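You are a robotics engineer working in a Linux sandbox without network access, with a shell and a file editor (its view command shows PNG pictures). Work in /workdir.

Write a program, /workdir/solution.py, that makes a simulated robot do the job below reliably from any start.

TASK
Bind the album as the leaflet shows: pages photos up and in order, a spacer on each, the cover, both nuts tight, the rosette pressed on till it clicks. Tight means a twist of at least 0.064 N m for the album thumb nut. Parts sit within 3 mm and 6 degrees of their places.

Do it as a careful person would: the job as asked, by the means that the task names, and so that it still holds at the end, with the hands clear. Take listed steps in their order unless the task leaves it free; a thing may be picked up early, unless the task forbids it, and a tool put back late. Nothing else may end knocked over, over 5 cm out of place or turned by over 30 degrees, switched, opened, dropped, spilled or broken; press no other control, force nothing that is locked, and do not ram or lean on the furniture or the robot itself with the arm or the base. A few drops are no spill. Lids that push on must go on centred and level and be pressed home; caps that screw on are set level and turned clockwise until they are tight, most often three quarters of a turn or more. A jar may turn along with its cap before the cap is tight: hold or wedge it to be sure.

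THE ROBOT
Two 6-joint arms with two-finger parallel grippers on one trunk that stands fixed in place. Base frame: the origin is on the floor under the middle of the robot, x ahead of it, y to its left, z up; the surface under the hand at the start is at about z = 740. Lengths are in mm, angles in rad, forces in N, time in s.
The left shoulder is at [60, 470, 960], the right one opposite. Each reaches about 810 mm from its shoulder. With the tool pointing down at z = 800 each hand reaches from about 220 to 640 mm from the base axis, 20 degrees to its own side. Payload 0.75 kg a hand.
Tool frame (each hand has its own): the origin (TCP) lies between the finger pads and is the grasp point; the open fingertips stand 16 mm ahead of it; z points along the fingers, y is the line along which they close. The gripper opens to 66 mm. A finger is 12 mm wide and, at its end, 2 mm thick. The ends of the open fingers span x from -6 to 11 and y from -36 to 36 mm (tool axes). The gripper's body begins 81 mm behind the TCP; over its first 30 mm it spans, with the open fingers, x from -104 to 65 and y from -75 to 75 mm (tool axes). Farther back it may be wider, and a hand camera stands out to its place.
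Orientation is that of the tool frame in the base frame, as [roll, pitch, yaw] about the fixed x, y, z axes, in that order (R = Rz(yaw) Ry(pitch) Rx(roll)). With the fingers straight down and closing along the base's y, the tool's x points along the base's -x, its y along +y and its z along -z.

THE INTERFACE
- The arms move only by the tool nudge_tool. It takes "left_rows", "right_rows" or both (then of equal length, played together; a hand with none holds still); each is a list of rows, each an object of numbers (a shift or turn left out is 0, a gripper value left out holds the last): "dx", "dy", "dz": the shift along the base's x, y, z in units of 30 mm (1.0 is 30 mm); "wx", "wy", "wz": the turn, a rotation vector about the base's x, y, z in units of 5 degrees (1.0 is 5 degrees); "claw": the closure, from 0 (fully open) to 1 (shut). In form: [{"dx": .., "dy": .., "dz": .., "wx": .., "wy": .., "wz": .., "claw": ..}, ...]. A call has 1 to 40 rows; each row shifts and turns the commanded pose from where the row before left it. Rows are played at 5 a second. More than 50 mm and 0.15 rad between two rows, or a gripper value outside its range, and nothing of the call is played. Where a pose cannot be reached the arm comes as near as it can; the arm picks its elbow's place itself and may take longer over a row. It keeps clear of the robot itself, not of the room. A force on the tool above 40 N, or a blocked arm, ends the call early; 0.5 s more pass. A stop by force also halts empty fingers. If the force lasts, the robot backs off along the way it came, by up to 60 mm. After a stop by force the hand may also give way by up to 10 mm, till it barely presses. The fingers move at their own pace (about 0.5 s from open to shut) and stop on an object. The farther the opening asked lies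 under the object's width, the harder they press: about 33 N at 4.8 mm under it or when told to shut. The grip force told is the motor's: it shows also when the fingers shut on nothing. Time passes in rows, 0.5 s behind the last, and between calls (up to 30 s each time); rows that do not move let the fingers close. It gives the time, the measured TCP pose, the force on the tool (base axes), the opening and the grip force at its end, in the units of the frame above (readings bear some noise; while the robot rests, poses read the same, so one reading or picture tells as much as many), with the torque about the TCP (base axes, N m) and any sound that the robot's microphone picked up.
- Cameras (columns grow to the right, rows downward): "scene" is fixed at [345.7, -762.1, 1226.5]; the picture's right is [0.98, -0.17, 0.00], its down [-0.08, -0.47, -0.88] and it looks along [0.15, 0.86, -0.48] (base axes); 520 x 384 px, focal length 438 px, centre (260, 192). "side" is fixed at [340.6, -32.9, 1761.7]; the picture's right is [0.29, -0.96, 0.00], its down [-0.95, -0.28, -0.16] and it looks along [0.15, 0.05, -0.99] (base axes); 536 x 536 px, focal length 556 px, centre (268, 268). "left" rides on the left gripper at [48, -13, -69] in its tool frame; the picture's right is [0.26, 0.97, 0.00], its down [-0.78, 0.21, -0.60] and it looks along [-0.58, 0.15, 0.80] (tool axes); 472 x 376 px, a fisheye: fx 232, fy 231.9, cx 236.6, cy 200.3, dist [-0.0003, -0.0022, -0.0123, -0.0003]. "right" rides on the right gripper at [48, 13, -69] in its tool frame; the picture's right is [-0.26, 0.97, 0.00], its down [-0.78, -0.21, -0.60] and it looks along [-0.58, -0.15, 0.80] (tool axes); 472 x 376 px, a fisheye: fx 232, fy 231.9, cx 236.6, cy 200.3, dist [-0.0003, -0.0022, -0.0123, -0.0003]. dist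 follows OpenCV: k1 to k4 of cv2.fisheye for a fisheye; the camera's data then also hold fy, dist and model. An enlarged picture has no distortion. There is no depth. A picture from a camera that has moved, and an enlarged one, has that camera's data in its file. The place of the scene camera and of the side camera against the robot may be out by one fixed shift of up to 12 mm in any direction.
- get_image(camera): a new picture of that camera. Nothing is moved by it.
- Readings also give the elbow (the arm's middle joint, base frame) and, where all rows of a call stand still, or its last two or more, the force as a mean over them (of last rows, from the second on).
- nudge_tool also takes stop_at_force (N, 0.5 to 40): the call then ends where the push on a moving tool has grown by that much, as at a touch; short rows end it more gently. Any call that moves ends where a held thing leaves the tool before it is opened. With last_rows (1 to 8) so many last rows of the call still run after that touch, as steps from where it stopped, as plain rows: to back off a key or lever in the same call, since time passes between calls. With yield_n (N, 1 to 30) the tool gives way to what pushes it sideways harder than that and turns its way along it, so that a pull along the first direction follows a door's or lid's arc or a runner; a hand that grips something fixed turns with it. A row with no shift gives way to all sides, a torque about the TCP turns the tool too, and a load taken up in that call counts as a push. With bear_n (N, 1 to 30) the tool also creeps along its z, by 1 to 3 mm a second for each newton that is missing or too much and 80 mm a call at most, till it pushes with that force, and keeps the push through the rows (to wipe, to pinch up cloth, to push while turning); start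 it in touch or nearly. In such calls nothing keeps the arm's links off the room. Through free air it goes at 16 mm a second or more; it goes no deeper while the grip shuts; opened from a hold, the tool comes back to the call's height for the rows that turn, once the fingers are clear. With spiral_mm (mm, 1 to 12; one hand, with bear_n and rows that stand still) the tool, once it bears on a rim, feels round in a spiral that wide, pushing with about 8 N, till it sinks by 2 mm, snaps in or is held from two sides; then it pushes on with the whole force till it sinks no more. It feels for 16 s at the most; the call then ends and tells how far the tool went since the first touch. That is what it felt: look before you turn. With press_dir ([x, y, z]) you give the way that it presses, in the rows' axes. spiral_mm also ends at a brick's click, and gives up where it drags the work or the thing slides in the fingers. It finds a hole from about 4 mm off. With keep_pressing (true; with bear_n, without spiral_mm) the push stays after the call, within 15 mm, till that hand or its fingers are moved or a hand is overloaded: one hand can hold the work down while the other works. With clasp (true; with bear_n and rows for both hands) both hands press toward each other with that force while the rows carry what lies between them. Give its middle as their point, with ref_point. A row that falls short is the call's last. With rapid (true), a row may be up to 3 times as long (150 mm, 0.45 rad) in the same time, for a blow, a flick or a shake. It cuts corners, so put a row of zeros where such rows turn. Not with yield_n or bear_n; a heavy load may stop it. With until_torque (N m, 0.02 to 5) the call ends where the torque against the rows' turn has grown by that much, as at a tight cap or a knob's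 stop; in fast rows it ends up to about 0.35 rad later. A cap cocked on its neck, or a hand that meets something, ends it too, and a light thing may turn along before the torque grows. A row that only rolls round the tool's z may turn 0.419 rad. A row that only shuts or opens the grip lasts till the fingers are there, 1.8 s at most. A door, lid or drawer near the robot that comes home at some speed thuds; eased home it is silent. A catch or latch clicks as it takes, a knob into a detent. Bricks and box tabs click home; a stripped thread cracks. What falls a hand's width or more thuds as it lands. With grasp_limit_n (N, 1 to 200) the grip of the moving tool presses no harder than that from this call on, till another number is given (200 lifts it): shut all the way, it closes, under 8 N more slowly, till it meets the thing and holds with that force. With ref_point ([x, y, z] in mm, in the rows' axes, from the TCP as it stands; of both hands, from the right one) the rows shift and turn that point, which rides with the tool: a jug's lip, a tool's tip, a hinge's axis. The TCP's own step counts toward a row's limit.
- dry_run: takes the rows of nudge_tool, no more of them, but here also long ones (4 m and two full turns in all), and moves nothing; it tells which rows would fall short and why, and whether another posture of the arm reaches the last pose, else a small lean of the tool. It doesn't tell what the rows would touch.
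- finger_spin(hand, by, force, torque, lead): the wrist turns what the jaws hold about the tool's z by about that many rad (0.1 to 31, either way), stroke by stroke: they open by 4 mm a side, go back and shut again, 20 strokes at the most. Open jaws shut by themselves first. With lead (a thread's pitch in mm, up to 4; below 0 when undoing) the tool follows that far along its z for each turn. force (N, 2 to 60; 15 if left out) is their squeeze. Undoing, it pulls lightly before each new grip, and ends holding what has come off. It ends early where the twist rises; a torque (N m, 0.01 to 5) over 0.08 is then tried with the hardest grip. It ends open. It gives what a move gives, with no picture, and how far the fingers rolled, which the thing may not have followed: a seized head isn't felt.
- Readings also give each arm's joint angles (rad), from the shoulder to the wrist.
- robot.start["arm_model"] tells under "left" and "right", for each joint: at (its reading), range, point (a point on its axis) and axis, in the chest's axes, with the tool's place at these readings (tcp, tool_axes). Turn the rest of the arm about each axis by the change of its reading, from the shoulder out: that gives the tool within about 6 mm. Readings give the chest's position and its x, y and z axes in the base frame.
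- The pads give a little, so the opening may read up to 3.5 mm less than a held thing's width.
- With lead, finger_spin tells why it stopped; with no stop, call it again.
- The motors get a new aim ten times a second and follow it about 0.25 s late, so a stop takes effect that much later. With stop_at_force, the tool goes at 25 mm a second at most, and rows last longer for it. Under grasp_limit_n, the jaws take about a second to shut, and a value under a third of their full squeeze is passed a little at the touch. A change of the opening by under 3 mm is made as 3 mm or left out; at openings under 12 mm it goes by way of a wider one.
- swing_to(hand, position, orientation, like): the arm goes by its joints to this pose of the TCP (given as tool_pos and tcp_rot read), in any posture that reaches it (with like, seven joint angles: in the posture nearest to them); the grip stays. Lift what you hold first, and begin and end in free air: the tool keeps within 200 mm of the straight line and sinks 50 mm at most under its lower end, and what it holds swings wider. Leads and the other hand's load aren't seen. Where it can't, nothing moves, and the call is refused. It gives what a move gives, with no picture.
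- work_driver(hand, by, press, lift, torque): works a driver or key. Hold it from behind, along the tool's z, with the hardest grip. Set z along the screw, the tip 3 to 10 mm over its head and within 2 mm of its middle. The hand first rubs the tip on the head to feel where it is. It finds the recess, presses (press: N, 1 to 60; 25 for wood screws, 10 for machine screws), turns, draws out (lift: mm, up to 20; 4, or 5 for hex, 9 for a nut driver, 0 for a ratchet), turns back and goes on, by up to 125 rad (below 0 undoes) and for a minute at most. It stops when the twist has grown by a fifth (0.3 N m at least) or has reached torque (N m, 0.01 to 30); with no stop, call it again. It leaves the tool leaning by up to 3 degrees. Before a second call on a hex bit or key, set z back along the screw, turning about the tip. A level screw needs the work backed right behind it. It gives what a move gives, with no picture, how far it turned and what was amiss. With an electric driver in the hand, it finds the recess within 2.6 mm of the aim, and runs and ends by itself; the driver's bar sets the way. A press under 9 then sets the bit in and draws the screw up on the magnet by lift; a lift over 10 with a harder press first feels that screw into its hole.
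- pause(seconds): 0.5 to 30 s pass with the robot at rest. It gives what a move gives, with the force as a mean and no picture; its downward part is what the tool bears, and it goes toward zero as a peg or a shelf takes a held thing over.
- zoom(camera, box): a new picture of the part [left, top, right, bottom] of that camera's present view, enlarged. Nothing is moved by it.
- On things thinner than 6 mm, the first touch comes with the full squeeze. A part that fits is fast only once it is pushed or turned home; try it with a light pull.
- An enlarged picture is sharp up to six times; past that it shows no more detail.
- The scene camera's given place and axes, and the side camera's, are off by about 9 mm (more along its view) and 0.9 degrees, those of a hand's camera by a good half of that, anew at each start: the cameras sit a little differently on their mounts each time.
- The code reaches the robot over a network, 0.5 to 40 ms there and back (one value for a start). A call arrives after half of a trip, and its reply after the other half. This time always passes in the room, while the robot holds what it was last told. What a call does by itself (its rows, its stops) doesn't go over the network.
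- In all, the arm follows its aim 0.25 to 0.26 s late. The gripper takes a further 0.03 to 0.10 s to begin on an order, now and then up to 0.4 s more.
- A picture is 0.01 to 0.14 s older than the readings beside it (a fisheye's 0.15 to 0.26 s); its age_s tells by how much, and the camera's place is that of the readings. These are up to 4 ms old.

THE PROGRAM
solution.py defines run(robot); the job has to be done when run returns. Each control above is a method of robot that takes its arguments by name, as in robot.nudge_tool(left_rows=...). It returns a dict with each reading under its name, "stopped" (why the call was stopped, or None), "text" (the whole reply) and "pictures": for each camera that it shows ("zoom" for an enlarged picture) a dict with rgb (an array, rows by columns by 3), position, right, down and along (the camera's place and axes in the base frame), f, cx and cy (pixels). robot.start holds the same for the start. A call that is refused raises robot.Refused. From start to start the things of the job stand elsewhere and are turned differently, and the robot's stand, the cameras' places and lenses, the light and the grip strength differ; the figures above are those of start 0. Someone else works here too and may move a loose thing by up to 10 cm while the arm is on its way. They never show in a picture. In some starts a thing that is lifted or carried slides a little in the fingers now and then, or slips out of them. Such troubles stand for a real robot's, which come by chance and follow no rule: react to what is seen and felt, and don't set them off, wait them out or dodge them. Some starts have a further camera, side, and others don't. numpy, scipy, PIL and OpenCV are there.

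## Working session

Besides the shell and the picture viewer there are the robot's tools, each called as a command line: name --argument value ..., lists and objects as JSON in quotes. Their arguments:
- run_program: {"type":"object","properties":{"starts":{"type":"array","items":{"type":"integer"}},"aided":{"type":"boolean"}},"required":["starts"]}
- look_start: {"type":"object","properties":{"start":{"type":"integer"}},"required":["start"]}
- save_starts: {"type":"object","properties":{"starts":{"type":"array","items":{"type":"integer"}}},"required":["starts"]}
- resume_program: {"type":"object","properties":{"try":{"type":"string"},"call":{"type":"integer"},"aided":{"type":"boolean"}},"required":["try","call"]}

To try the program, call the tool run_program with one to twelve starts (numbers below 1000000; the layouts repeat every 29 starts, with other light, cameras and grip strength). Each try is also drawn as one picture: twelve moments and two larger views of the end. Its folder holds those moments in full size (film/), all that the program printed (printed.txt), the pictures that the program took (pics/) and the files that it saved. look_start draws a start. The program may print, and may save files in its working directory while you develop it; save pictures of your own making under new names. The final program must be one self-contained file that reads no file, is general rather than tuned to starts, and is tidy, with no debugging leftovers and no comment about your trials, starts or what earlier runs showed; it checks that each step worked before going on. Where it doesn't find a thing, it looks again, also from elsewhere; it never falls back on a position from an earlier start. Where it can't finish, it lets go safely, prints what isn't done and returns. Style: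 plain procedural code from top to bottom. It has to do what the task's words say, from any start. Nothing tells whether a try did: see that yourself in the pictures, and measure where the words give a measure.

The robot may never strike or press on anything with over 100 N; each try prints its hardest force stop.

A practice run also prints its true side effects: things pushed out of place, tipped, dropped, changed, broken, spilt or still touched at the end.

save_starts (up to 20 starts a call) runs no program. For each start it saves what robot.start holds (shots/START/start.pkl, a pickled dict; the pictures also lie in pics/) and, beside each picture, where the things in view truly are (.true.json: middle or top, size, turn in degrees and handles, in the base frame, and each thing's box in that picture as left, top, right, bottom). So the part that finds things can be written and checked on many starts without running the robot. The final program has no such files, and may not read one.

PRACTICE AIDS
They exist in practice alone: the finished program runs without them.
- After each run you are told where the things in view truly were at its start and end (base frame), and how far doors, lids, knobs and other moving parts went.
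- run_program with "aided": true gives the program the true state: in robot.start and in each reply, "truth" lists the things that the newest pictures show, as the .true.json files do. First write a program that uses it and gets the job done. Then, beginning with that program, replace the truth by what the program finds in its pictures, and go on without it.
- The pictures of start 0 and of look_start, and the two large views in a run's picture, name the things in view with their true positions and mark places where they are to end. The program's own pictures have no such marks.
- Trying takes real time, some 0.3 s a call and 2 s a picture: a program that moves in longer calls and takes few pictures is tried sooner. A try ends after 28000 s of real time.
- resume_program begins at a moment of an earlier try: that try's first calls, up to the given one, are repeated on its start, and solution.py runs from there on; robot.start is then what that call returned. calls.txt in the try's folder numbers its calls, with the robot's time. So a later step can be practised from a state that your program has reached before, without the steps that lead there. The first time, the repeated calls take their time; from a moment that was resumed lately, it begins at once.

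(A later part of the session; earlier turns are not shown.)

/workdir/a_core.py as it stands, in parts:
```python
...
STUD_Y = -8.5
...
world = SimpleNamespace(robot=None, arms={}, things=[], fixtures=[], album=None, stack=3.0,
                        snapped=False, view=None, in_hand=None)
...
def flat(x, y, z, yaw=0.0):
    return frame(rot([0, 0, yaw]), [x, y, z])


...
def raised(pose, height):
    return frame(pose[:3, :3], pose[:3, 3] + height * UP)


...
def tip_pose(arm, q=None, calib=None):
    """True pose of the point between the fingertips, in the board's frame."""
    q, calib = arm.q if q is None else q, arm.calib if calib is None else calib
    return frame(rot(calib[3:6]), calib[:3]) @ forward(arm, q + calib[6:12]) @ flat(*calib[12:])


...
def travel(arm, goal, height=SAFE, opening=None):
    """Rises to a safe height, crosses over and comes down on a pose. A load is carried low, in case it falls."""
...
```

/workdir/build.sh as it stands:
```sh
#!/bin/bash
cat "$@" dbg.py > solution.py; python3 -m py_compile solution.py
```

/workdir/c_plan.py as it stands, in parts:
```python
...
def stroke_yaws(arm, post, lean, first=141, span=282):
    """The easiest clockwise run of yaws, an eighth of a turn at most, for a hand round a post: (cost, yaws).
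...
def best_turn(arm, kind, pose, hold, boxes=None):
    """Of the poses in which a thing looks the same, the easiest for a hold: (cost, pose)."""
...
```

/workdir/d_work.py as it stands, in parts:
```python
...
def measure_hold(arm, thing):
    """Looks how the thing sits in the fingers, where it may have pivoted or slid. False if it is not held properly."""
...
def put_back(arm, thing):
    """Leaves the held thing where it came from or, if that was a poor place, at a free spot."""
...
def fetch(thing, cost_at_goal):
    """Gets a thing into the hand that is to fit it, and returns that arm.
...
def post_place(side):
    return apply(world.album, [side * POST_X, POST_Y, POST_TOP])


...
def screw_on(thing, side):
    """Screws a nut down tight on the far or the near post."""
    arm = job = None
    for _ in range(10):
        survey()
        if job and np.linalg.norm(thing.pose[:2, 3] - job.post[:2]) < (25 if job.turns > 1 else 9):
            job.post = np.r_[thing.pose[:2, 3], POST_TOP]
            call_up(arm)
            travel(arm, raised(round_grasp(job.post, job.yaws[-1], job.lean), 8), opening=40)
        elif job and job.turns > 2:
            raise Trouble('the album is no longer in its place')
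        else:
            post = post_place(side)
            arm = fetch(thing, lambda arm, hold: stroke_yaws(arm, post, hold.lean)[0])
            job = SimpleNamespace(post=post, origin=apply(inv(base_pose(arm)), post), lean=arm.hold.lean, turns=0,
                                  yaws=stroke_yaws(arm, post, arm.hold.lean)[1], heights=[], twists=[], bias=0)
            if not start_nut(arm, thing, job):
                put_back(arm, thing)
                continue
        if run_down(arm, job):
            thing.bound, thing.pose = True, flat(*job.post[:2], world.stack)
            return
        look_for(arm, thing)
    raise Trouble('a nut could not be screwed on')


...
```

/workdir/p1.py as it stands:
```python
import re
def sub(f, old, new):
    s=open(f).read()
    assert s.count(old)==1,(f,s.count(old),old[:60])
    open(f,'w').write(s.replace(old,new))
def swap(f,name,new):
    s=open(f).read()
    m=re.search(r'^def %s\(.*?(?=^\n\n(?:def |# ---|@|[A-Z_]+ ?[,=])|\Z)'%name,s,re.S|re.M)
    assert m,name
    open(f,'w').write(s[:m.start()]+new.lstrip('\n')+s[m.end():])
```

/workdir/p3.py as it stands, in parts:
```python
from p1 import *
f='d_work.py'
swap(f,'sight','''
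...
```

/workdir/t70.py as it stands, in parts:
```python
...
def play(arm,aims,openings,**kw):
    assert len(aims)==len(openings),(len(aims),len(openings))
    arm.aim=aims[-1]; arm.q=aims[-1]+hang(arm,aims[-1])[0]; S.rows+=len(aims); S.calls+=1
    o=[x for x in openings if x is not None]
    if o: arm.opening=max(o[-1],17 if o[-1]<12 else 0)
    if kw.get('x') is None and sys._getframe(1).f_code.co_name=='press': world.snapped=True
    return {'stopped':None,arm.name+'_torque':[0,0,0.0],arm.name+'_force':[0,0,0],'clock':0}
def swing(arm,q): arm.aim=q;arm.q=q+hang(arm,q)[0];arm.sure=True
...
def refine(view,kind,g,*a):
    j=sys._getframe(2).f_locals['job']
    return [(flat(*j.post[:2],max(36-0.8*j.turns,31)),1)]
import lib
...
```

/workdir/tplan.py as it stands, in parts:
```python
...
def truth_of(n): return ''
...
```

View /workdir/v/a.png

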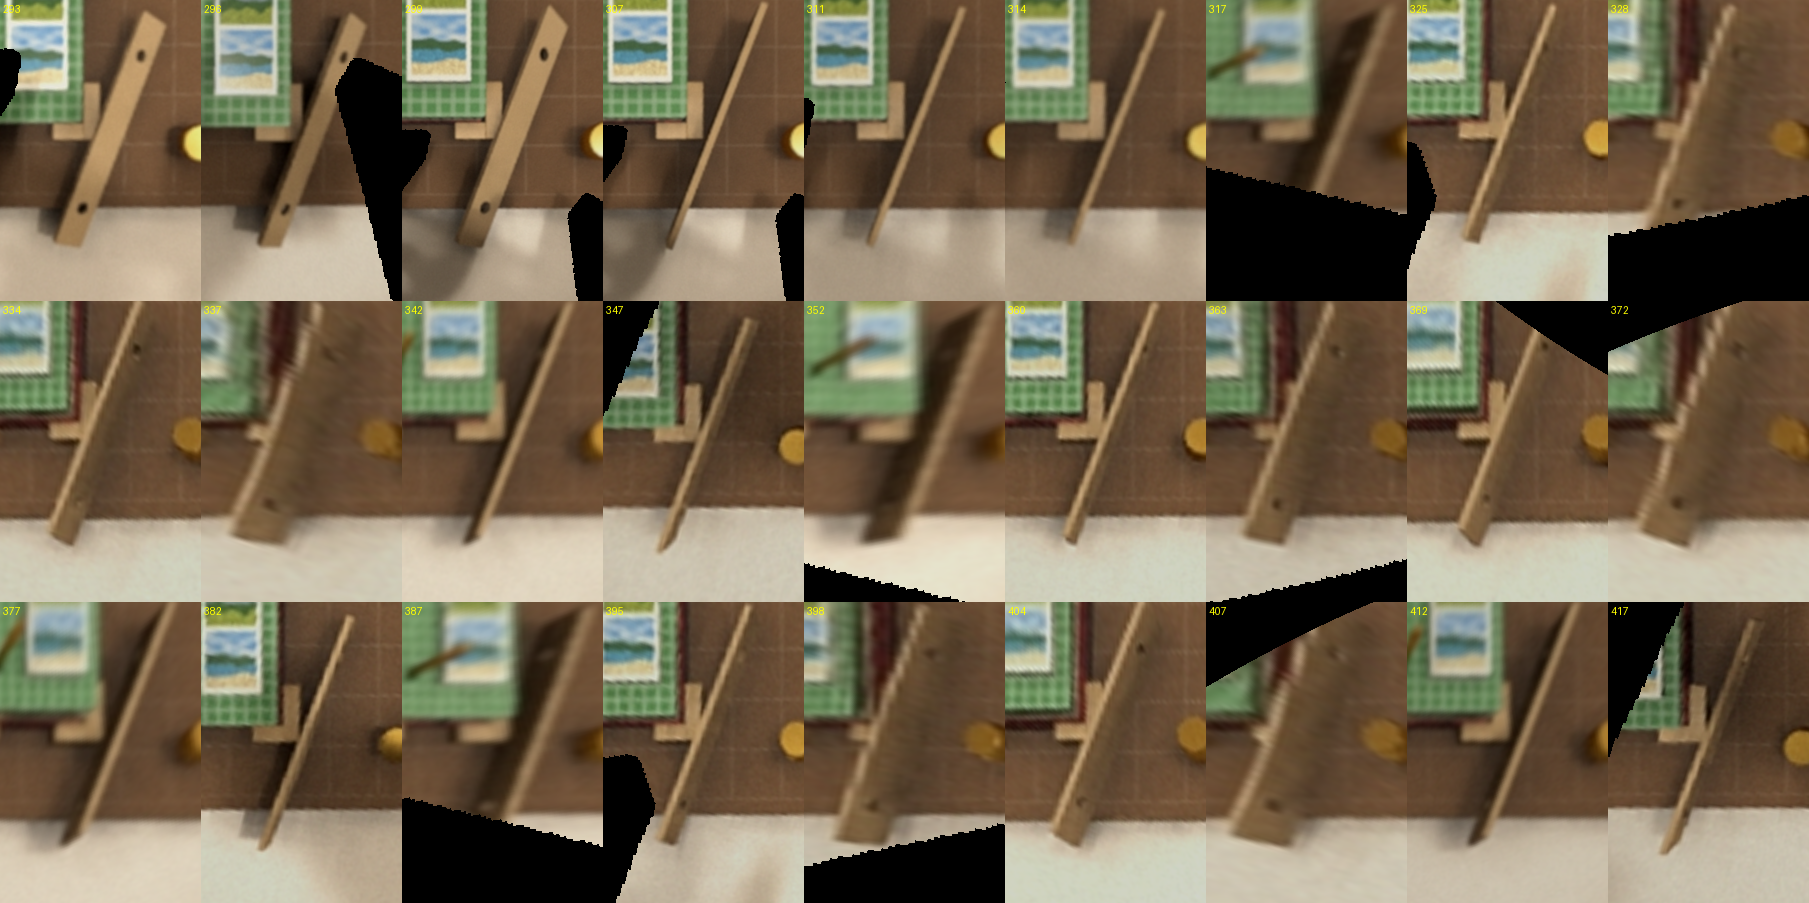

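```bash
cd /workdir && sed -i "s/'clock':0}/'clock':0,arm.name+'_grasp_force':33}/; s/max(36-0.8\*j.turns,31)/max(36-0.8*j.turns,31)/" t70.py && for l in 0 3 5 8 13; do python3 t70.py $l 2>&1 | awk '/back \[|^  nut|tight\?/{n++; if(n>3 && !/tight\? [89]/) next} {print}' | cut -c1-200 | head -40; echo; done
```

```text
  plan nut 6.3 right [31, 0, 0, -2.5] 0.0 (array([-125.,  -74.,    0.]), np.float64(0.0)) hind 0.0
  pick nut [ 0.   0.  -0.  -5.8  5.1 -3.6] [ 0.   0.  -0.  -5.8  5.1 -3.6] 17.0
  release [ 0.   0.   1.   1.6 -0.9  1. ]
  plan nut 0.3 left [31, 0, 0, -2.5] -8.0 None hind 0.0
  pick nut [ 0.  -0.  -0.   2.4  1.3  1.3] [ 0.  -0.  -0.   2.4  1.3  1.3] 17.0
  post 0.9 [0. 0. 0.] [ 12. -33.] 31
  above [-0.1 -0.1 14.   0.   0.   0. ]
  above [-0.1 -0.1 11.   0.   0.   0. ]
  in [-0.   0.  -4.   0.7  0.6  0.5]
  turn 45.0 [ 1.   0.6  3.8 -7.3 -6.6 -1.6] 17 33 -0.0 0 
  SET BACK [-0.   0.  -1.  -4.8 -5.5 -0.6] 
  nut 1 [0. 0.] 35.9 strayed [0. 0.] [ 12. -33.] [0. 0. 0. 0. 0. 0.] 
   back [-0.1 -0.1 -0. ]  turn 45.0 [ 1.   0.6  4.8 -7.3 -6.6 -1.6] 17 33 -0.0 0 
  SET BACK [-0.   0.  -1.  -4.7 -5.4 -0.6] 
   back [-0.1 -0.1 -0. ]  turn 45.0 [ 1.   0.6  4.8 -7.3 -6.6 -1.6] 17 33 -0.0 0 
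  SET BACK [-0.   0.  -1.  -4.7 -5.4 -0.6] 
  SET BACK [-0.   0.  -1.  -4.7 -5.4 -0.6] 
  SET BACK [-0.   0.  -1.  -4.7 -5.4 -0.6] 
  SET BACK [-0.   0.  -1.  -4.7 -5.4 -0.6] 
  SET BACK [-0.   0.  -1.  -4.7 -5.4 -0.6] 
  SET BACK [-0.   0.  -1.  -4.7 -5.4 -0.6] 
  SET BACK [-0.   0.  -1.  -4.7 -5.4 -0.6] 
  SET BACK [-0.   0.  -1.  -4.7 -5.4 -0.6] 
  SET BACK [-0.   0.  -1.  -4.7 -5.4 -0.6] 
  SET BACK [-0.   0.  -1.  -4.7 -5.4 -0.6] 
  SET BACK [-0.   0.  -1.  -4.7 -5.4 -0.6] 
  SET BACK [-0.   0.  -1.  -4.7 -5.4 -0.6] 
  SET BACK [-0.   0.  -1.  -4.7 -5.4 -0.6] 
  SET BACK [-0.   0.  -1.  -4.7 -5.4 -0.6] 
  SET BACK [-0.   0.  -1.  -4.7 -5.4 -0.6] 
  SET BACK [-0.   0.  -1.  -4.7 -5.4 -0.6] 
  SET BACK [-0.   0.  -1.  -4.7 -5.4 -0.6] 
  SET BACK [-0.   0.  -1.  -4.7 -5.4 -0.6] 
  SET BACK [-0.   0.  -1.  -4.7 -5.4 -0.6] 
  SET BACK [-0.   0.  -1.  -4.7 -5.4 -0.6] 
  SET BACK [-0.   0.  -1.  -4.7 -5.4 -0.6] 
  SET BACK [-0.   0.  -1.  -4.7 -5.4 -0.6] 
  SET BACK [-0.   0.  -1.  -4.7 -5.4 -0.6] 
  SET BACK [-0.   0.  -1.  -4.7 -5.4 -0.6] 
  SET BACK [-0.   0.  -1.  -4.7 -5.4 -0.6] 

  plan nut 6.3 right [39, 0, 0, -2.5] -15.0 None hind 0.0
  pick nut [ 0.   0.  -0.  -3.6  8.  -4.6] [ 0.   0.  -0.  -3.6  8.  -4.6] 17.0
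  post 0.9 [0. 0. 0.] [39. 12.] 39
  above [ 0.  -0.2 13.9 -0.   0.  -0. ]
  above [ 0.  -0.2 10.9 -0.   0.  -0. ]
  in [ 0.   0.  -4.   0.7 -0.6  0.1]
  turn 27.0 [ -1.4  -0.3 -10.1  -7.7   3.4  -5.5] 17 33 -0.0 0 
  nut 1 [0. 0.] 35.9 strayed [0. 0.] [39. 12.] [0. 0. 0. 0. 0. 0.] 
   back [ 0.  -0.2 -0.1]  turn 27.0 [-1.4 -0.1 -9.2 -7.7  3.5 -5.5] 17 33 -0.0 0 
   back [ 0.  -0.2 -0.1]  turn 27.0 [-1.4 -0.1 -9.2 -7.7  3.5 -5.5] 17 33 -0.0 0 
  tight? 8.02 -0.0 31.0 0.0
  tight? 8.24 -0.0 31.0 0.0
  tight? 8.46 -0.0 31.0 0.0
  tight? 8.68 -0.0 31.0 0.0
  tight? 8.91 -0.0 31.0 0.0
  tight? 9.13 -0.0 31.0 0.0
ROWS namespace(rows=2726, calls=255)
  plan nut 0.6 right [31, 0, 0, -2.5] -38.0 None hind 0.0
  pick nut [ 0.   0.  -0.  -5.5  7.7 -5.5] [ 0.   0.  -0.  -5.5  7.7 -5.5] 17.0
  post 0.9 [0. 0. 0.] [45.  0.] 31
  above [ 0.  -0.2 13.9 -0.   0.  -0. ]
  above [ 0.  -0.2 10.9 -0.   0.  -0. ]
  in [-0.  -0.  -4.  -0.6  0.5 -0. ]
  turn 45.0 [-1.2 -0.3 -9.5 -8.4  2.  -5. ] 17 33 -0.0 0 
  tight? 8.08 -0.0 31.0 0.0
  tight? 8.33 -0.0 31.0 0.0
  tight? 8.58 -0.0 31.0 0.0
  tight? 8.82 -0.0 31.0 0.0
  tight? 9.07 -0.0 31.0 0.0
ROWS namespace(rows=4924, calls=409)
  plan rosette 0.2 right [36, 0, 0, -1.5] 7.0 None hind 0.0
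  pick rosette [ 0.   0.  -0.  -2.7  6.3 -1.3] [ 0.   0.  -0.  -2.7  6.3 -1.3] 29.0
  stud 0.9 [0. 0. 5.]
  above [ 0.  -0.2 14.  -0.   0.  -0. ]
  above [ 0.  -0.2 11.  -0.   0.  -0. ]
  in [ 0.   0.  -6.   0.5 -0.3  0.4]
  touch [-0.  -0.  -1.   0.2 -0.1  0.2]
  press 8 [0, 0, 0] [-14.7  -3.  -24.6  12.2  77.5 -31.7] 

  plan nut 14.4 right [31, 0, 0, -2.5] 0.0 (array([-125.,  -72.,    0.]), np.float64(0.0)) hind 0.0
  pick nut [ 0.   0.  -0.  -2.5  2.2 -1.5] [ 0.   0.  -0.  -2.5  2.2 -1.5] 17.0
  release [ 0.   0.   1.   1.9 -1.4  1.1]
  plan nut 8.4 left [42, 0, 0, -2.5] -45.0 None hind 0.0
  pick nut [ 0.  -0.  -0.  10.3  7.3  2. ] [ 0.  -0.  -0.  10.3  7.3  2. ] 17.0
  post 0.9 [0. 0. 0.] [ -9. -36.] 42
  above [-0.1  0.1 13.9  0.   0.   0. ]
  above [-0.1  0.1 10.9  0.   0.   0. ]
  in [ 0.  -0.  -4.  -1.2 -1.1 -0.9]
  turn 27.0 [ 1.4  0.7  4.5 -7.1 -6.8 -1.6] 17 33 -0.0 0 
  SET BACK [-0.   0.  -1.  -4.4 -5.  -0.6] 
  nut 1 [0. 0.] 35.9 strayed [0. 0.] [ -9. -36.] [0. 0. 0. 0. 0. 0.] 
   back [-0.1  0.1 -0.1]  turn 27.0 [ 1.4  0.6  5.5 -7.1 -6.8 -1.6] 17 33 -0.0 0 
  SET BACK [-0.   0.  -1.  -4.5 -5.  -0.6] 
   back [-0.1  0.1 -0.1]  turn 27.0 [ 1.4  0.6  5.5 -7.1 -6.8 -1.6] 17 33 -0.0 0 
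  SET BACK [-0.   0.  -1.  -4.5 -5.  -0.6] 
  SET BACK [-0.   0.  -1.  -4.5 -5.  -0.6] 
  SET BACK [-0.   0.  -1.  -4.5 -5.  -0.6] 
  SET BACK [-0.   0.  -1.  -4.5 -5.  -0.6] 
  SET BACK [-0.   0.  -1.  -4.5 -5.  -0.6] 
  SET BACK [-0.   0.  -1.  -4.5 -5.  -0.6] 
  SET BACK [-0.   0.  -1.  -4.5 -5.  -0.6] 
  SET BACK [-0.   0.  -1.  -4.5 -5.  -0.6] 
  SET BACK [-0.   0.  -1.  -4.5 -5.  -0.6] 
  SET BACK [-0.   0.  -1.  -4.5 -5.  -0.6] 
  SET BACK [-0.   0.  -1.  -4.5 -5.  -0.6] 
  SET BACK [-0.   0.  -1.  -4.5 -5.  -0.6] 
  SET BACK [-0.   0.  -1.  -4.5 -5.  -0.6] 
  SET BACK [-0.   0.  -1.  -4.5 -5.  -0.6] 
  SET BACK [-0.   0.  -1.  -4.5 -5.  -0.6] 
  SET BACK [-0.   0.  -1.  -4.5 -5.  -0.6] 
  SET BACK [-0.   0.  -1.  -4.5 -5.  -0.6] 
  SET BACK [-0.   0.  -1.  -4.5 -5.  -0.6] 
  SET BACK [-0.   0.  -1.  -4.5 -5.  -0.6] 
  SET BACK [-0.   0.  -1.  -4.5 -5.  -0.6] 
  SET BACK [-0.   0.  -1.  -4.5 -5.  -0.6] 
  SET BACK [-0.   0.  -1.  -4.5 -5.  -0.6] 
  SET BACK [-0.   0.  -1.  -4.5 -5.  -0.6] 
  SET BACK [-0.   0.  -1.  -4.5 -5.  -0.6] 
  SET BACK [-0.   0.  -1.  -4.5 -5.  -0.6] 

  plan nut 0.3 left [31, 0, 0, -2.5] 0.0 None hind 0.0
  pick nut [ 0.  -0.  -0.   4.2  1.7  2.5] [ 0.  -0.  -0.   4.2  1.7  2.5] 17.0
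  post 0.9 [0. 0. 0.] [ 15. -30.] 31
  above [ 0.   0.1 14.   0.   0.   0. ]
  above [ 0.   0.1 11.   0.   0.   0. ]
  in [-0.   0.  -4.   0.5  0.5  0.4]
  turn 45.0 [ 0.9  0.9  3.4 -6.8 -7.1 -1.4] 17 33 -0.0 0 
  SET BACK [-0.   0.  -1.  -4.9 -6.5 -0.7] 
  nut 1 [0. 0.] 35.9 strayed [0. 0.] [ 15. -30.] [0. 0. 0. 0. 0. 0.] 
   back [ 0.   0.1 -0. ]  turn 45.0 [ 0.9  0.8  4.5 -6.8 -7.1 -1.4] 17 33 -0.0 0 
  SET BACK [-0.   0.  -1.  -4.8 -6.3 -0.6] 
   back [ 0.   0.1 -0. ]  turn 45.0 [ 0.9  0.8  4.5 -6.8 -7.1 -1.4] 17 33 -0.0 0 
  SET BACK [-0.   0.  -1.  -4.8 -6.3 -0.6] 
  SET BACK [-0.   0.  -1.  -4.8 -6.3 -0.6] 
  SET BACK [-0.   0.  -1.  -4.8 -6.3 -0.6] 
  SET BACK [-0.   0.  -1.  -4.8 -6.3 -0.6] 
  SET BACK [-0.   0.  -1.  -4.8 -6.3 -0.6] 
  SET BACK [-0.   0.  -1.  -4.8 -6.3 -0.6] 
  SET BACK [-0.   0.  -1.  -4.8 -6.3 -0.6] 
  SET BACK [-0.   0.  -1.  -4.8 -6.3 -0.6] 
  SET BACK [-0.   0.  -1.  -4.8 -6.3 -0.6] 
  SET BACK [-0.   0.  -1.  -4.8 -6.3 -0.6] 
  SET BACK [-0.   0.  -1.  -4.8 -6.3 -0.6] 
  SET BACK [-0.   0.  -1.  -4.8 -6.3 -0.6] 
  SET BACK [-0.   0.  -1.  -4.8 -6.3 -0.6] 
  SET BACK [-0.   0.  -1.  -4.8 -6.3 -0.6] 
  SET BACK [-0.   0.  -1.  -4.8 -6.3 -0.6] 
  SET BACK [-0.   0.  -1.  -4.8 -6.3 -0.6] 
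  SET BACK [-0.   0.  -1.  -4.8 -6.3 -0.6] 
  SET BACK [-0.   0.  -1.  -4.8 -6.3 -0.6] 
  SET BACK [-0.   0.  -1.  -4.8 -6.3 -0.6] 
  SET BACK [-0.   0.  -1.  -4.8 -6.3 -0.6] 
  SET BACK [-0.   0.  -1.  -4.8 -6.3 -0.6] 
  SET BACK [-0.   0.  -1.  -4.8 -6.3 -0.6] 
  SET BACK [-0.   0.  -1.  -4.8 -6.3 -0.6] 
  SET BACK [-0.   0.  -1.  -4.8 -6.3 -0.6] 
  SET BACK [-0.   0.  -1.  -4.8 -6.3 -0.6] 
  SET BACK [-0.   0.  -1.  -4.8 -6.3 -0.6] 
  SET BACK [-0.   0.  -1.  -4.8 -6.3 -0.6] 
  SET BACK [-0.   0.  -1.  -4.8 -6.3 -0.6] 

  plan nut 2.0 right [36, 0, 0, -2.5] -90.0 None hind 0.0
  pick nut [ 0.   0.  -0.  -3.2  6.  -4.4] [ 0.   0.  -0.  -3.2  6.  -4.4] 17.0
  post 0.9 [0. 0. 0.] [36. -3.] 36
  above [ 0.1  0.1 14.1 -0.   0.  -0. ]
  above [ 0.1  0.1 11.1 -0.   0.  -0. ]
  in [-0.  -0.  -4.  -0.8  0.8 -0.1]
  turn 39.0 [-1.2  0.1 -9.6 -7.7  3.1 -5.7] 17 33 -0.0 0 
  nut 1 [0. 0.] 35.9 strayed [0. 0.] [36. -3.] [0. 0. 0. 0. 0. 0.] 
   back [0.1 0.1 0.1]  turn 39.0 [-1.2  0.1 -8.6 -7.7  3.1 -5.7] 17 33 -0.0 0 
   back [0.1 0.1 0.1]  turn 39.0 [-1.2  0.1 -8.6 -7.7  3.1 -5.7] 17 33 -0.0 0 
  tight? 8.17 -0.0 31.0 0.0
  tight? 8.39 -0.0 31.0 0.0
  tight? 8.6 -0.0 31.0 0.0
  tight? 8.82 -0.0 31.0 0.0
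  tight? 9.03 -0.0 31.0 0.0
ROWS namespace(rows=2343, calls=177)
  plan nut 0.4 right [31, 0, 0, -2.5] 7.0 None hind 0.0
  pick nut [ 0.   0.  -0.  -1.9  1.4 -1. ] [ 0.   0.  -0.  -1.9  1.4 -1. ] 17.0
  post 0.9 [0. 0. 0.] [ 24. -21.] 31
  above [ 0.1  0.2 14.1 -0.   0.  -0. ]
  above [ 0.1  0.2 11.1 -0.   0.  -0. ]
  in [-0.  -0.  -4.  -1.7  1.3 -0.6]
  turn 45.0 [-1.9  0.3 -9.6 -5.4  6.4 -4.4] 17 33 -0.0 0 
  tight? 8.11 -0.0 31.0 0.0
  tight? 8.36 -0.0 31.0 0.0
  tight? 8.61 -0.0 31.0 0.0
  tight? 8.86 -0.0 31.0 0.0
  tight? 9.1 -0.0 31.0 0.0
ROWS namespace(rows=4504, calls=331)
  plan rosette 0.0 right [31, 0, 0, -1.5] 0.0 None hind 0.0
  pick rosette [ 0.   0.  -0.  -0.7  2.9 -0.4] [ 0.   0.  -0.  -0.7  2.9 -0.4] 29.0
  stud 0.9 [0. 0. 5.]
  above [ 0.1  0.1 14.1 -0.   0.  -0. ]
  above [ 0.1  0.1 11.1 -0.   0.  -0. ]
  in [-0.  -0.  -6.  -1.4  1.1 -0.8]
  touch [ 0.   0.  -1.  -1.4  1.1 -0.8]
  press 8 [0, 0, 0] [-12.6  -3.1 -20.4   6.1  63.4 -31.6] 
```

```bash
cd /workdir && timeout 560 python3 t64.py 400 037_start23 037_start3 037_start9 035_start4 2>&1 | cut -c1-900
```

```text
037_start23 172 nolock 0 old 0 B1 | B1 | 25l162: d9 e0  | 543r90: d1 e25  | 548l50: d10 e1 
037_start3 140 nolock 2 old 0 B1 | B1 | 25l159: d7 e0  | 618l31: d11 e25  | 622l88:NO d0 e26  | 625l138:NO d0 e26  | 628l156: d29 e2  | 631l157: d25 e5  | 636r159: d7 e0  | 653l156: d17 e5  | 663l149: d7 e2  | 666l147: d17 e2  | 688l148: d14 e3  | 701l127: d11 e1 
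037_start9 88 nolock 0 old 0 B1 | B1
Traceback (most recent call last):
  File "/workdir/t64.py", line 8, in <module>
    X=pickle.load(open(f'runs/{run}/rec.pkl','rb')); V={v.n:v for v in X['views']}
                  ~~~~^^^^^^^^^^^^^^^^^^^^^^^^^^^^
FileNotFoundError: [Errno 2] No such file or directory: 'runs/035_start4/rec.pkl'
```

```bash
cd /workdir && python3 - <<'E'
from p1 import *
sub('d_work.py',"lambda arm, hold: stroke_yaws(arm, post, hold.lean)[0]","lambda arm, hold: 2 * stroke_yaws(arm, post, hold.lean)[0]")
E
cat > e7.py <<'E'


def assemble():
    for thing, side in zip(world.things[12:], (1, -1, 0)):
        post, stud = post_place(side), world.album @ flat(0, STUD_Y, 31)
        cost = (lambda arm, hold: 2 * stroke_yaws(arm, post, hold.lean)[0]) if side else (lambda arm, hold: best_turn(arm, thing.kind, stud, hold)[0])
        arm = fetch(thing, cost)
        travel(arm, raised(tip_pose(arm), 25))
        print('FETCHED', thing.name, arm.name, measure_hold(arm, thing), truth_of(thing.name))
        put_back(arm, thing)
E
./build.sh a_core.py b_see.py c_plan.py d_work.py e7.py
```

```text
(no output)
```

run_program --starts '[3,10,14,15,17,18,20,21,22,24,25,28]' --aided true

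```text
start 3: the program ran to its end; ended at 1220 s after 487 calls; force stops 0; side effects: none; picture: runs/038_start3/film.png
truly, at the start (base frame, mm): red album page middle [635.0, 245.0, 755.0], turned -90.0 degrees; spacer strip middle [480.0, -150.0, 754.0], turned -90.0 degrees; cream album page middle [480.0, 155.0, 755.0], turned -90.0 degrees; spacer strip middle [480.0, -198.0, 754.0], turned -90.0 degrees; green album page middle [480.0, 335.0, 755.0], turned -90.0 degrees; spacer strip middle [480.0, -246.0, 754.0], turned -90.0 degrees; pink album page middle [635.0, 155.0, 755.0], turned -90.0 degrees; spacer strip middle [480.0, -294.0, 754.0], turned -90.0 degrees; blue album page middle [480.0, 245.0, 755.0], turned -90.0 degrees; spacer strip middle [480.0, -342.0, 754.0], turned -90.0 degrees; album front cover middle [635.0, -155.0, 757.0], turned -90.0 degrees; album thumb nut middle [598.0, -347.0, 752.0], turned 124.0 degrees; album thumb nut middle [332.0, -427.0, 746.0], turned -164.0 degrees; red rosette middle [698.0, -246.0, 752.0], turned 28.0 degrees; album back cover middle [505.0, 0.0, 765.0], turned -90.0 degrees; brown project board middle [560.0, 0.0, 746.0], turned -90.0 degrees
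truly, at the end (base frame, mm): red album page middle [636.0, 245.0, 755.0], turned -94.0 degrees; spacer strip middle [480.0, -150.0, 754.0], turned -90.0 degrees; cream album page middle [480.0, 155.0, 755.0], turned -90.0 degrees; spacer strip middle [480.0, -198.0, 754.0], turned -90.0 degrees; green album page middle [480.0, 335.0, 755.0], turned -90.0 degrees; spacer strip middle [480.0, -246.0, 754.0], turned -90.0 degrees; pink album page middle [635.0, 155.0, 755.0], turned -90.0 degrees; spacer strip middle [480.0, -294.0, 754.0], turned -90.0 degrees; blue album page middle [480.0, 245.0, 755.0], turned -90.0 degrees; spacer strip middle [480.0, -342.0, 754.0], turned -90.0 degrees; album front cover middle [635.0, -155.0, 757.0], turned -90.0 degrees; album thumb nut middle [436.0, -71.0, 752.0], turned 137.0 degrees; album thumb nut middle [333.0, -426.0, 746.0], turned -165.0 degrees; red rosette middle [699.0, -246.0, 752.0], turned 27.0 degrees; album back cover middle [505.0, 0.0, 765.0], turned -90.0 degrees; brown project board middle [560.0, 0.0, 746.0], turned -90.0 degrees
 4.3] [-228.2 -426.7   -6. ] [-0.  3.] T [-128  -71    5] y227 t0 | T [-232 -427   -1] y-74 t0 |
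  plan nut 0.9 right [31, 0, 0, -2.5] -38.0 None hind 0.0
  NOLOCK right
  sight nut 0.92 0.92 [ 1.1  1.3 -2.3 -5.5  0.2  0. ]
  pick nut [ -1.1  -1.2  -0.6 -10.1  10.8  -7.9] [-1.6 -1.  -0.8 -9.4 11.3 -9.8] 17.3
  hold 0.94 [ 0.9 -0.3  0.   0.4  0.9  0. ] 17.3
FETCHED nut right True T [-128  -71    5] y227 t0 | T [-229 -425   25] y-74 t1 |
  release [ 0.1  0.2  0.7  2.8 -0.1 -2.4]
  plan rosette 0.1 right [31, 0, 0, -1.5] 7.0 None hind 0.0
  sight rosette 1.0 1.0 [ 3.4  0.4  2.3 14.9 -3.3  0. ]
  pick rosette [-0.  -1.1  1.  -9.8 18.4 -8.6] [ 0.   0.6  1.1 -2.  18.6 -2.1] 29.0
  hold 0.89 [-0.1  0.6  0.1  1.9  0.2  0. ] 28.8
FETCHED rosette right True T [ 137 -246   29] y117 t0 |
  release [ 0.7  0.1 -0.2  0.2 -6.9  0.4]
Not done: red page, spacer, cream page, spacer, green page, spacer, pink page, spacer, blue page, spacer, front cover, nut, nut, rosette
calls 487 real 1136 21:11 21:30 
..........................................................................................................................................................................................................................................................................................................................................................................................................................................................................................................................................................................................................................................................................................................................................................................................................................................................................................................................................................................................................................................................................................................................................................................................................................................................................................................................................................................................................................................................................................................................................................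..

start 10: the program ran to its end; ended at 510 s after 235 calls; force stops 0; side effects: none; picture: runs/038_start10/film.png
truly, at the start (base frame, mm): red album page middle [635.0, 295.0, 755.0], turned -90.0 degrees; spacer strip middle [480.0, -100.0, 754.0], turned -90.0 degrees; cream album page middle [480.0, 205.0, 755.0], turned -90.0 degrees; spacer strip middle [480.0, -148.0, 754.0], turned -90.0 degrees; green album page middle [480.0, 385.0, 755.0], turned -90.0 degrees; spacer strip middle [480.0, -196.0, 754.0], turned -90.0 degrees; pink album page middle [635.0, 205.0, 755.0], turned -90.0 degrees; spacer strip middle [480.0, -244.0, 754.0], turned -90.0 degrees; blue album page middle [480.0, 295.0, 755.0], turned -90.0 degrees; spacer strip middle [480.0, -292.0, 754.0], turned -90.0 degrees; album front cover middle [635.0, -105.0, 757.0], turned -90.0 degrees; album thumb nut middle [602.0, -350.0, 746.0], turned 156.0 degrees; album thumb nut middle [578.0, -197.0, 752.0], turned -117.0 degrees; red rosette middle [680.0, -238.0, 752.0], turned -132.0 degrees; album back cover middle [505.0, 50.0, 765.0], turned -90.0 degrees; brown project board middle [560.0, 50.0, 746.0], turned -90.0 degrees
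truly, at the end (base frame, mm): red album page middle [635.0, 295.0, 755.0], turned -90.0 degrees; spacer strip middle [480.0, -100.0, 754.0], turned -90.0 degrees; cream album page middle [480.0, 205.0, 755.0], turned -90.0 degrees; spacer strip middle [480.0, -148.0, 754.0], turned -90.0 degrees; green album page middle [480.0, 385.0, 755.0], turned -90.0 degrees; spacer strip middle [480.0, -196.0, 754.0], turned -90.0 degrees; pink album page middle [635.0, 205.0, 755.0], turned -90.0 degrees; spacer strip middle [480.0, -244.0, 754.0], turned -90.0 degrees; blue album page middle [480.0, 295.0, 755.0], turned -90.0 degrees; spacer strip middle [480.0, -292.0, 754.0], turned -90.0 degrees; album front cover middle [635.0, -105.0, 757.0], turned -90.0 degrees; album thumb nut middle [602.0, -350.0, 746.0], turned 155.0 degrees; album thumb nut middle [436.0, -24.0, 752.0], turned -98.0 degrees; red rosette middle [680.0, -237.0, 752.0], turned -133.0 degrees; album back cover middle [505.0, 50.0, 765.0], turned -90.0 degrees; brown project board middle [560.0, 50.0, 746.0], turned -90.0 degrees
  42 -400    0] y246 t0 | T [-124  -73   32] y-8 t0 |
  release [-0.5  0.2  0.6  0.2  1.3 -2.9]
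  plan nut 5.9 right [39, 0, 0, -2.5] -67.0 None hind 0.0
  sight nut 1.0 1.0 [ 1.9  0.   5.5 -9.6 13.2  0. ]
  pick nut [ -0.1  -1.7  -0.5 -16.8  19.4 -13.9] [ -0.2  -1.6  -0.6 -16.8  19.6 -13.9] 17.0
  NOLOCK right
  hold 1.0 [ 0.1 -0.3 -0.  -0.3  1.1 -0. ] 17.0
FETCHED nut right True T [  34 -398   24] y246 t0 | T [-132  -73    6] y-8 t0 |
  release [ 1.   0.   1.   6.1 -7.4  3. ]
  plan rosette 0.1 right [31, 0, 0, -1.5] 0.0 None hind 0.0
  sight rosette 1.0 1.0 [-0.6 -0.4  3.1  5.1  6.1  0. ]
  pick rosette [-0.1  0.1  1.   3.3  0.1 -0.4] [ 0.3 -0.2  1.2  1.5 -1.6 -0.1] 28.9
  hold 0.91 [ 0.1  0.5  0.1  2.3 -2.8  0. ] 28.6
FETCHED rosette right True T [ 120 -288   30] y-43 t1 |
  release [ 0.3  0.6  0.5  2.1 -3.9  1.5]
Not done: red page, spacer, cream page, spacer, green page, spacer, pink page, spacer, blue page, spacer, front cover, nut, nut, rosette
calls 235 real 502 21:11 21:19 
.........................................................................................................................................................................................................................................................................................................................................................................................................................................................................................................................................................................................................................................................................................................................................................................................................................................................................................................................................................................................................................................................................................................................................................................................................................................................................................................................................................................................................................................................................................................................................................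...

start 14: the program ran to its end; ended at 270 s after 122 calls; force stops 0; side effects: none; picture: runs/038_start14/film.png
truly, at the start (base frame, mm): red album page middle [635.0, 295.0, 755.0], turned -90.0 degrees; spacer strip middle [480.0, -100.0, 754.0], turned -90.0 degrees; cream album page middle [480.0, 205.0, 755.0], turned -90.0 degrees; spacer strip middle [480.0, -148.0, 754.0], turned -90.0 degrees; green album page middle [480.0, 385.0, 755.0], turned -90.0 degrees; spacer strip middle [480.0, -196.0, 754.0], turned -90.0 degrees; pink album page middle [635.0, 205.0, 755.0], turned -90.0 degrees; spacer strip middle [480.0, -244.0, 754.0], turned -90.0 degrees; blue album page middle [480.0, 295.0, 755.0], turned -90.0 degrees; spacer strip middle [480.0, -292.0, 754.0], turned -90.0 degrees; album front cover middle [635.0, -105.0, 757.0], turned -90.0 degrees; album thumb nut middle [388.0, -279.0, 746.0], turned 113.0 degrees; album thumb nut middle [561.0, -374.0, 746.0], turned 58.0 degrees; red rosette middle [659.0, -319.0, 752.0], turned -117.0 degrees; album back cover middle [505.0, 50.0, 765.0], turned -90.0 degrees; brown project board middle [560.0, 50.0, 746.0], turned -90.0 degrees
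truly, at the end (base frame, mm): red album page middle [635.0, 295.0, 755.0], turned -90.0 degrees; spacer strip middle [480.0, -100.0, 754.0], turned -90.0 degrees; cream album page middle [480.0, 205.0, 755.0], turned -90.0 degrees; spacer strip middle [480.0, -148.0, 754.0], turned -90.0 degrees; green album page middle [480.0, 385.0, 755.0], turned -90.0 degrees; spacer strip middle [480.0, -196.0, 754.0], turned -90.0 degrees; pink album page middle [635.0, 205.0, 755.0], turned -90.0 degrees; spacer strip middle [480.0, -244.0, 754.0], turned -90.0 degrees; blue album page middle [480.0, 295.0, 755.0], turned -90.0 degrees; spacer strip middle [480.0, -292.0, 754.0], turned -90.0 degrees; album front cover middle [635.0, -105.0, 757.0], turned -90.0 degrees; album thumb nut middle [497.0, -22.0, 752.0], turned 121.0 degrees; album thumb nut middle [439.0, -22.0, 752.0], turned 96.0 degrees; red rosette middle [659.0, -319.0, 752.0], turned -116.0 degrees; album back cover middle [505.0, 50.0, 765.0], turned -90.0 degrees; grey basket middle [560.0, -550.0, 780.0], turned 180.0 degrees
. ]
  pick nut [-0.8 -1.  -0.6  4.8 -4.2  0.6] [-0.9 -1.1 -0.7  2.6 -3.4  3.6] 17.4
  release [-0.3 -0.7  0.7 -4.9 -1.  -0.6]
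  plan nut 0.6 left [31, 0, 0, -2.5] -30.0 None hind 0.0
  sight nut 1.0 1.0 [ 0.6  0.7  0.5 -1.3  0.   0. ]
  pick nut [ 1.  -1.   1.8 -9.  -6.4  0.5] [ 0.3 -0.9  0.9 -9.  -4.6 -1.9] 17.4
  hold 1.0 [ 0.6  0.1 -0.  -0.5 -0.9 -0. ] 17.4
FETCHED nut left True T [-64 -71  30] y211 t1 | T [-121  -72    6] y186 t0 |
  release [ 0.5  1.2  0.5  3.7 -2.4  1.8]
  plan rosette 0.2 right [31, 0, 0, -1.5] -8.0 None hind 0.0
  sight rosette 1.0 1.0 [ 1.8  0.2  1.4 23.7  1.8  0. ]
  pick rosette [ 0.9 -1.4  1.2 -5.3  4.8 -8. ] [ 0.5 -0.3  0.7 -3.5  7.7 -1.8] 28.8
  hold 0.95 [ 0.1  0.2 -0.  -2.9 -0.4  0. ] 28.8
FETCHED rosette right True T [  90 -369   30] y-26 t0 |
  release [-0.5 -0.9  0.7 -3.6  1.6  1.1]
Not done: red page, spacer, cream page, spacer, green page, spacer, pink page, spacer, blue page, spacer, front cover, nut, nut, rosette
calls 122 real 245 21:11 21:15 
............................................................................................................................................................................................................................................................................................................................................................................................................................................................................................................................................................................................................................................................................................................................................................................................................................................................................................................................................................................................................................................................................................................................................................................................................................................................................................................................................................................................................................................................................................................................................................

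start 15: the program ran to its end; ended at 644 s after 170 calls; force stops 0; side effects: none; picture: runs/038_start15/film.png
truly, at the start (base frame, mm): red album page middle [635.0, 295.0, 755.0], turned -90.0 degrees; spacer strip middle [480.0, -100.0, 754.0], turned -90.0 degrees; cream album page middle [480.0, 205.0, 755.0], turned -90.0 degrees; spacer strip middle [480.0, -148.0, 754.0], turned -90.0 degrees; green album page middle [480.0, 385.0, 755.0], turned -90.0 degrees; spacer strip middle [480.0, -196.0, 754.0], turned -90.0 degrees; pink album page middle [635.0, 205.0, 755.0], turned -90.0 degrees; spacer strip middle [480.0, -244.0, 754.0], turned -90.0 degrees; blue album page middle [480.0, 295.0, 755.0], turned -90.0 degrees; spacer strip middle [480.0, -292.0, 754.0], turned -90.0 degrees; album front cover middle [635.0, -105.0, 757.0], turned -90.0 degrees; album thumb nut middle [438.0, -367.0, 746.0], turned 67.0 degrees; album thumb nut middle [580.0, -308.0, 752.0], turned 157.0 degrees; red rosette middle [633.0, -273.0, 752.0], turned -97.0 degrees; album back cover middle [505.0, 50.0, 765.0], turned -90.0 degrees; brown project board middle [560.0, 50.0, 746.0], turned -90.0 degrees
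truly, at the end (base frame, mm): red album page middle [635.0, 295.0, 755.0], turned -90.0 degrees; spacer strip middle [480.0, -100.0, 754.0], turned -90.0 degrees; cream album page middle [480.0, 205.0, 755.0], turned -90.0 degrees; spacer strip middle [480.0, -148.0, 754.0], turned -90.0 degrees; green album page middle [480.0, 385.0, 755.0], turned -90.0 degrees; spacer strip middle [480.0, -196.0, 754.0], turned -90.0 degrees; pink album page middle [635.0, 205.0, 755.0], turned -90.0 degrees; spacer strip middle [480.0, -244.0, 754.0], turned -90.0 degrees; blue album page middle [480.0, 295.0, 755.0], turned -90.0 degrees; spacer strip middle [480.0, -292.0, 754.0], turned -90.0 degrees; album front cover middle [635.0, -105.0, 757.0], turned -90.0 degrees; album thumb nut middle [434.0, -22.0, 752.0], turned 106.0 degrees; album thumb nut middle [580.0, -308.0, 752.0], turned 157.0 degrees; red rosette middle [633.0, -273.0, 752.0], turned -97.0 degrees; album back cover middle [505.0, 50.0, 765.0], turned -90.0 degrees; brown project board middle [560.0, 50.0, 746.0], turned -90.0 degrees
  fallen? 202.625 [2.8 5.9] 0.01 [1.   0.05] [ 3.6 -6.6]
  fallen? 139.375 [2.4 4.8] 0.01 [ 1.   -0.07] [-3.2  0.6]
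  fallen? 139.625 [2.4 4.8] 0.02 [ 1.   -0.06] [0.7 3. ]
  fallen? 151.25 [1.9 6.6] 0.01 [1.   0.01] [-3.5 -6.8]
  fallen? 151.6875 [1.9 6.6] 0.0 [1.   0.02] [-1.8 -2.3]
  fallen? 151.8125 [1.9 6.6] 0.0 [-1.   -0.01] [-0.2 -1.3]
  fallen? 193.6875 [2.6 6.1] 0.04 [1.   0.02] [ 0.2 -2.5]
  found nut True 1.0 [ 21.9 251.5  33.9] [ 38.5 239.3   0. ] [-0.  2.] T [-126  -72    6] y196 t0 | T [  20 -358    6] y247 t0 |
  plan nut 118.1 left [39, -5.3999999999999995, 0, -2.5] 60.0 (array([-125.,   72.,    0.]), np.float64(0.0)) hind 92.7
  NO SHOVE 381.5594967649659
  sight nut 0 0.69 [-1.7  5.  -0.3  1.9  4.4 -0. ]
  fallen? 172.75 [2.2 6.5] 0.04 [ 1.   -0.08] [-1.3 -0.7]
Stopped: the nut could not be picked up
Not done: red page, spacer, cream page, spacer, green page, spacer, pink page, spacer, blue page, spacer, front cover, nut, nut, rosette
calls 170 real 785 21:11 21:24 
............................................................................................................................................................................................................................................................................................................................................................................................................................................................................................................................................................................................................................................................................................................................................................................................................................................................................................................................................................................................................................................................................................................................................................................................................................................................................................................................................................................................................................................................................................................................................................

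start 17: the program ran to its end; ended at 259 s after 125 calls; force stops 0; side effects: none; picture: runs/038_start17/film.png
truly, at the start (base frame, mm): red album page middle [635.0, 295.0, 755.0], turned -90.0 degrees; spacer strip middle [480.0, -100.0, 754.0], turned -90.0 degrees; cream album page middle [480.0, 205.0, 755.0], turned -90.0 degrees; spacer strip middle [480.0, -148.0, 754.0], turned -90.0 degrees; green album page middle [480.0, 385.0, 755.0], turned -90.0 degrees; spacer strip middle [480.0, -196.0, 754.0], turned -90.0 degrees; pink album page middle [635.0, 205.0, 755.0], turned -90.0 degrees; spacer strip middle [480.0, -244.0, 754.0], turned -90.0 degrees; blue album page middle [480.0, 295.0, 755.0], turned -90.0 degrees; spacer strip middle [480.0, -292.0, 754.0], turned -90.0 degrees; album front cover middle [635.0, -105.0, 757.0], turned -90.0 degrees; album thumb nut middle [412.0, -53.0, 752.0], turned 23.0 degrees; album thumb nut middle [341.0, 13.0, 746.0], turned 116.0 degrees; red rosette middle [668.0, -275.0, 752.0], turned 60.0 degrees; album back cover middle [505.0, 50.0, 765.0], turned -90.0 degrees; brown project board middle [560.0, 50.0, 746.0], turned -90.0 degrees
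truly, at the end (base frame, mm): red album page middle [635.0, 295.0, 755.0], turned -90.0 degrees; spacer strip middle [480.0, -100.0, 754.0], turned -90.0 degrees; cream album page middle [480.0, 205.0, 755.0], turned -90.0 degrees; spacer strip middle [480.0, -148.0, 754.0], turned -90.0 degrees; green album page middle [480.0, 385.0, 755.0], turned -90.0 degrees; spacer strip middle [480.0, -196.0, 754.0], turned -90.0 degrees; pink album page middle [635.0, 205.0, 755.0], turned -90.0 degrees; spacer strip middle [480.0, -244.0, 754.0], turned -90.0 degrees; blue album page middle [480.0, 295.0, 755.0], turned -90.0 degrees; spacer strip middle [480.0, -292.0, 754.0], turned -90.0 degrees; album front cover middle [635.0, -105.0, 757.0], turned -90.0 degrees; album thumb nut middle [411.0, -54.0, 752.0], turned 24.0 degrees; album thumb nut middle [353.0, 14.0, 746.0], turned 108.0 degrees; red rosette middle [668.0, -275.0, 752.0], turned 60.0 degrees; album back cover middle [505.0, 50.0, 765.0], turned -90.0 degrees; brown project board middle [560.0, 50.0, 746.0], turned -90.0 degrees
 [0. 1.] T [-149 -104    6] y114 t0 | T [-208  -39    0] y198 t0 |
  plan nut 0.6 left [31, 0, 0, -2.5] 0.0 None hind 0.0
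  sight nut 0.88 0.88 [ -0.7  -0.1  -0.1   6.  -29.2  -0. ]
  fallen? 243.875 [4.4 4.4] 0.01 [0.97 0.26] [-1.2 -0.1]
  pick nut [-0.1  1.7  2.2 -6.7  7.6  1.9] [-0.5  1.2  2.2 -1.7  7.2  7.7] 17.1
  hold 1.0 [0.1 0.3 0.  0.  0.6 0. ] 17.1
FETCHED nut left True T [-149 -104    6] y114 t0 | T [-208  -36    7] y197 t1 |
  release [ 0.5  2.7  0.  11.   2.4  0.5]
  plan rosette 0.1 right [31, 0, 0, -1.5] 0.0 None hind 0.0
  sight rosette 1.0 1.0 [ 1.1 -0.4  3.5 15.3 -1.9  0. ]
  pick rosette [ 0.6  0.6  1.2 -3.3  8.  -3.5] [-0.1  0.7  0.4 -3.8 11.3 -4.6] 29.4
  hold 0.98 [-0.3  0.1 -0.  -0.1  0.5  0. ] 29.4
FETCHED rosette right True T [ 102 -328   28] y150 t0 |
  release [ 0.  -0.   0.5  3.3 -2.3 -3.6]
Not done: red page, spacer, cream page, spacer, green page, spacer, pink page, spacer, blue page, spacer, front cover, nut, nut, rosette
calls 125 real 251 21:11 21:15 
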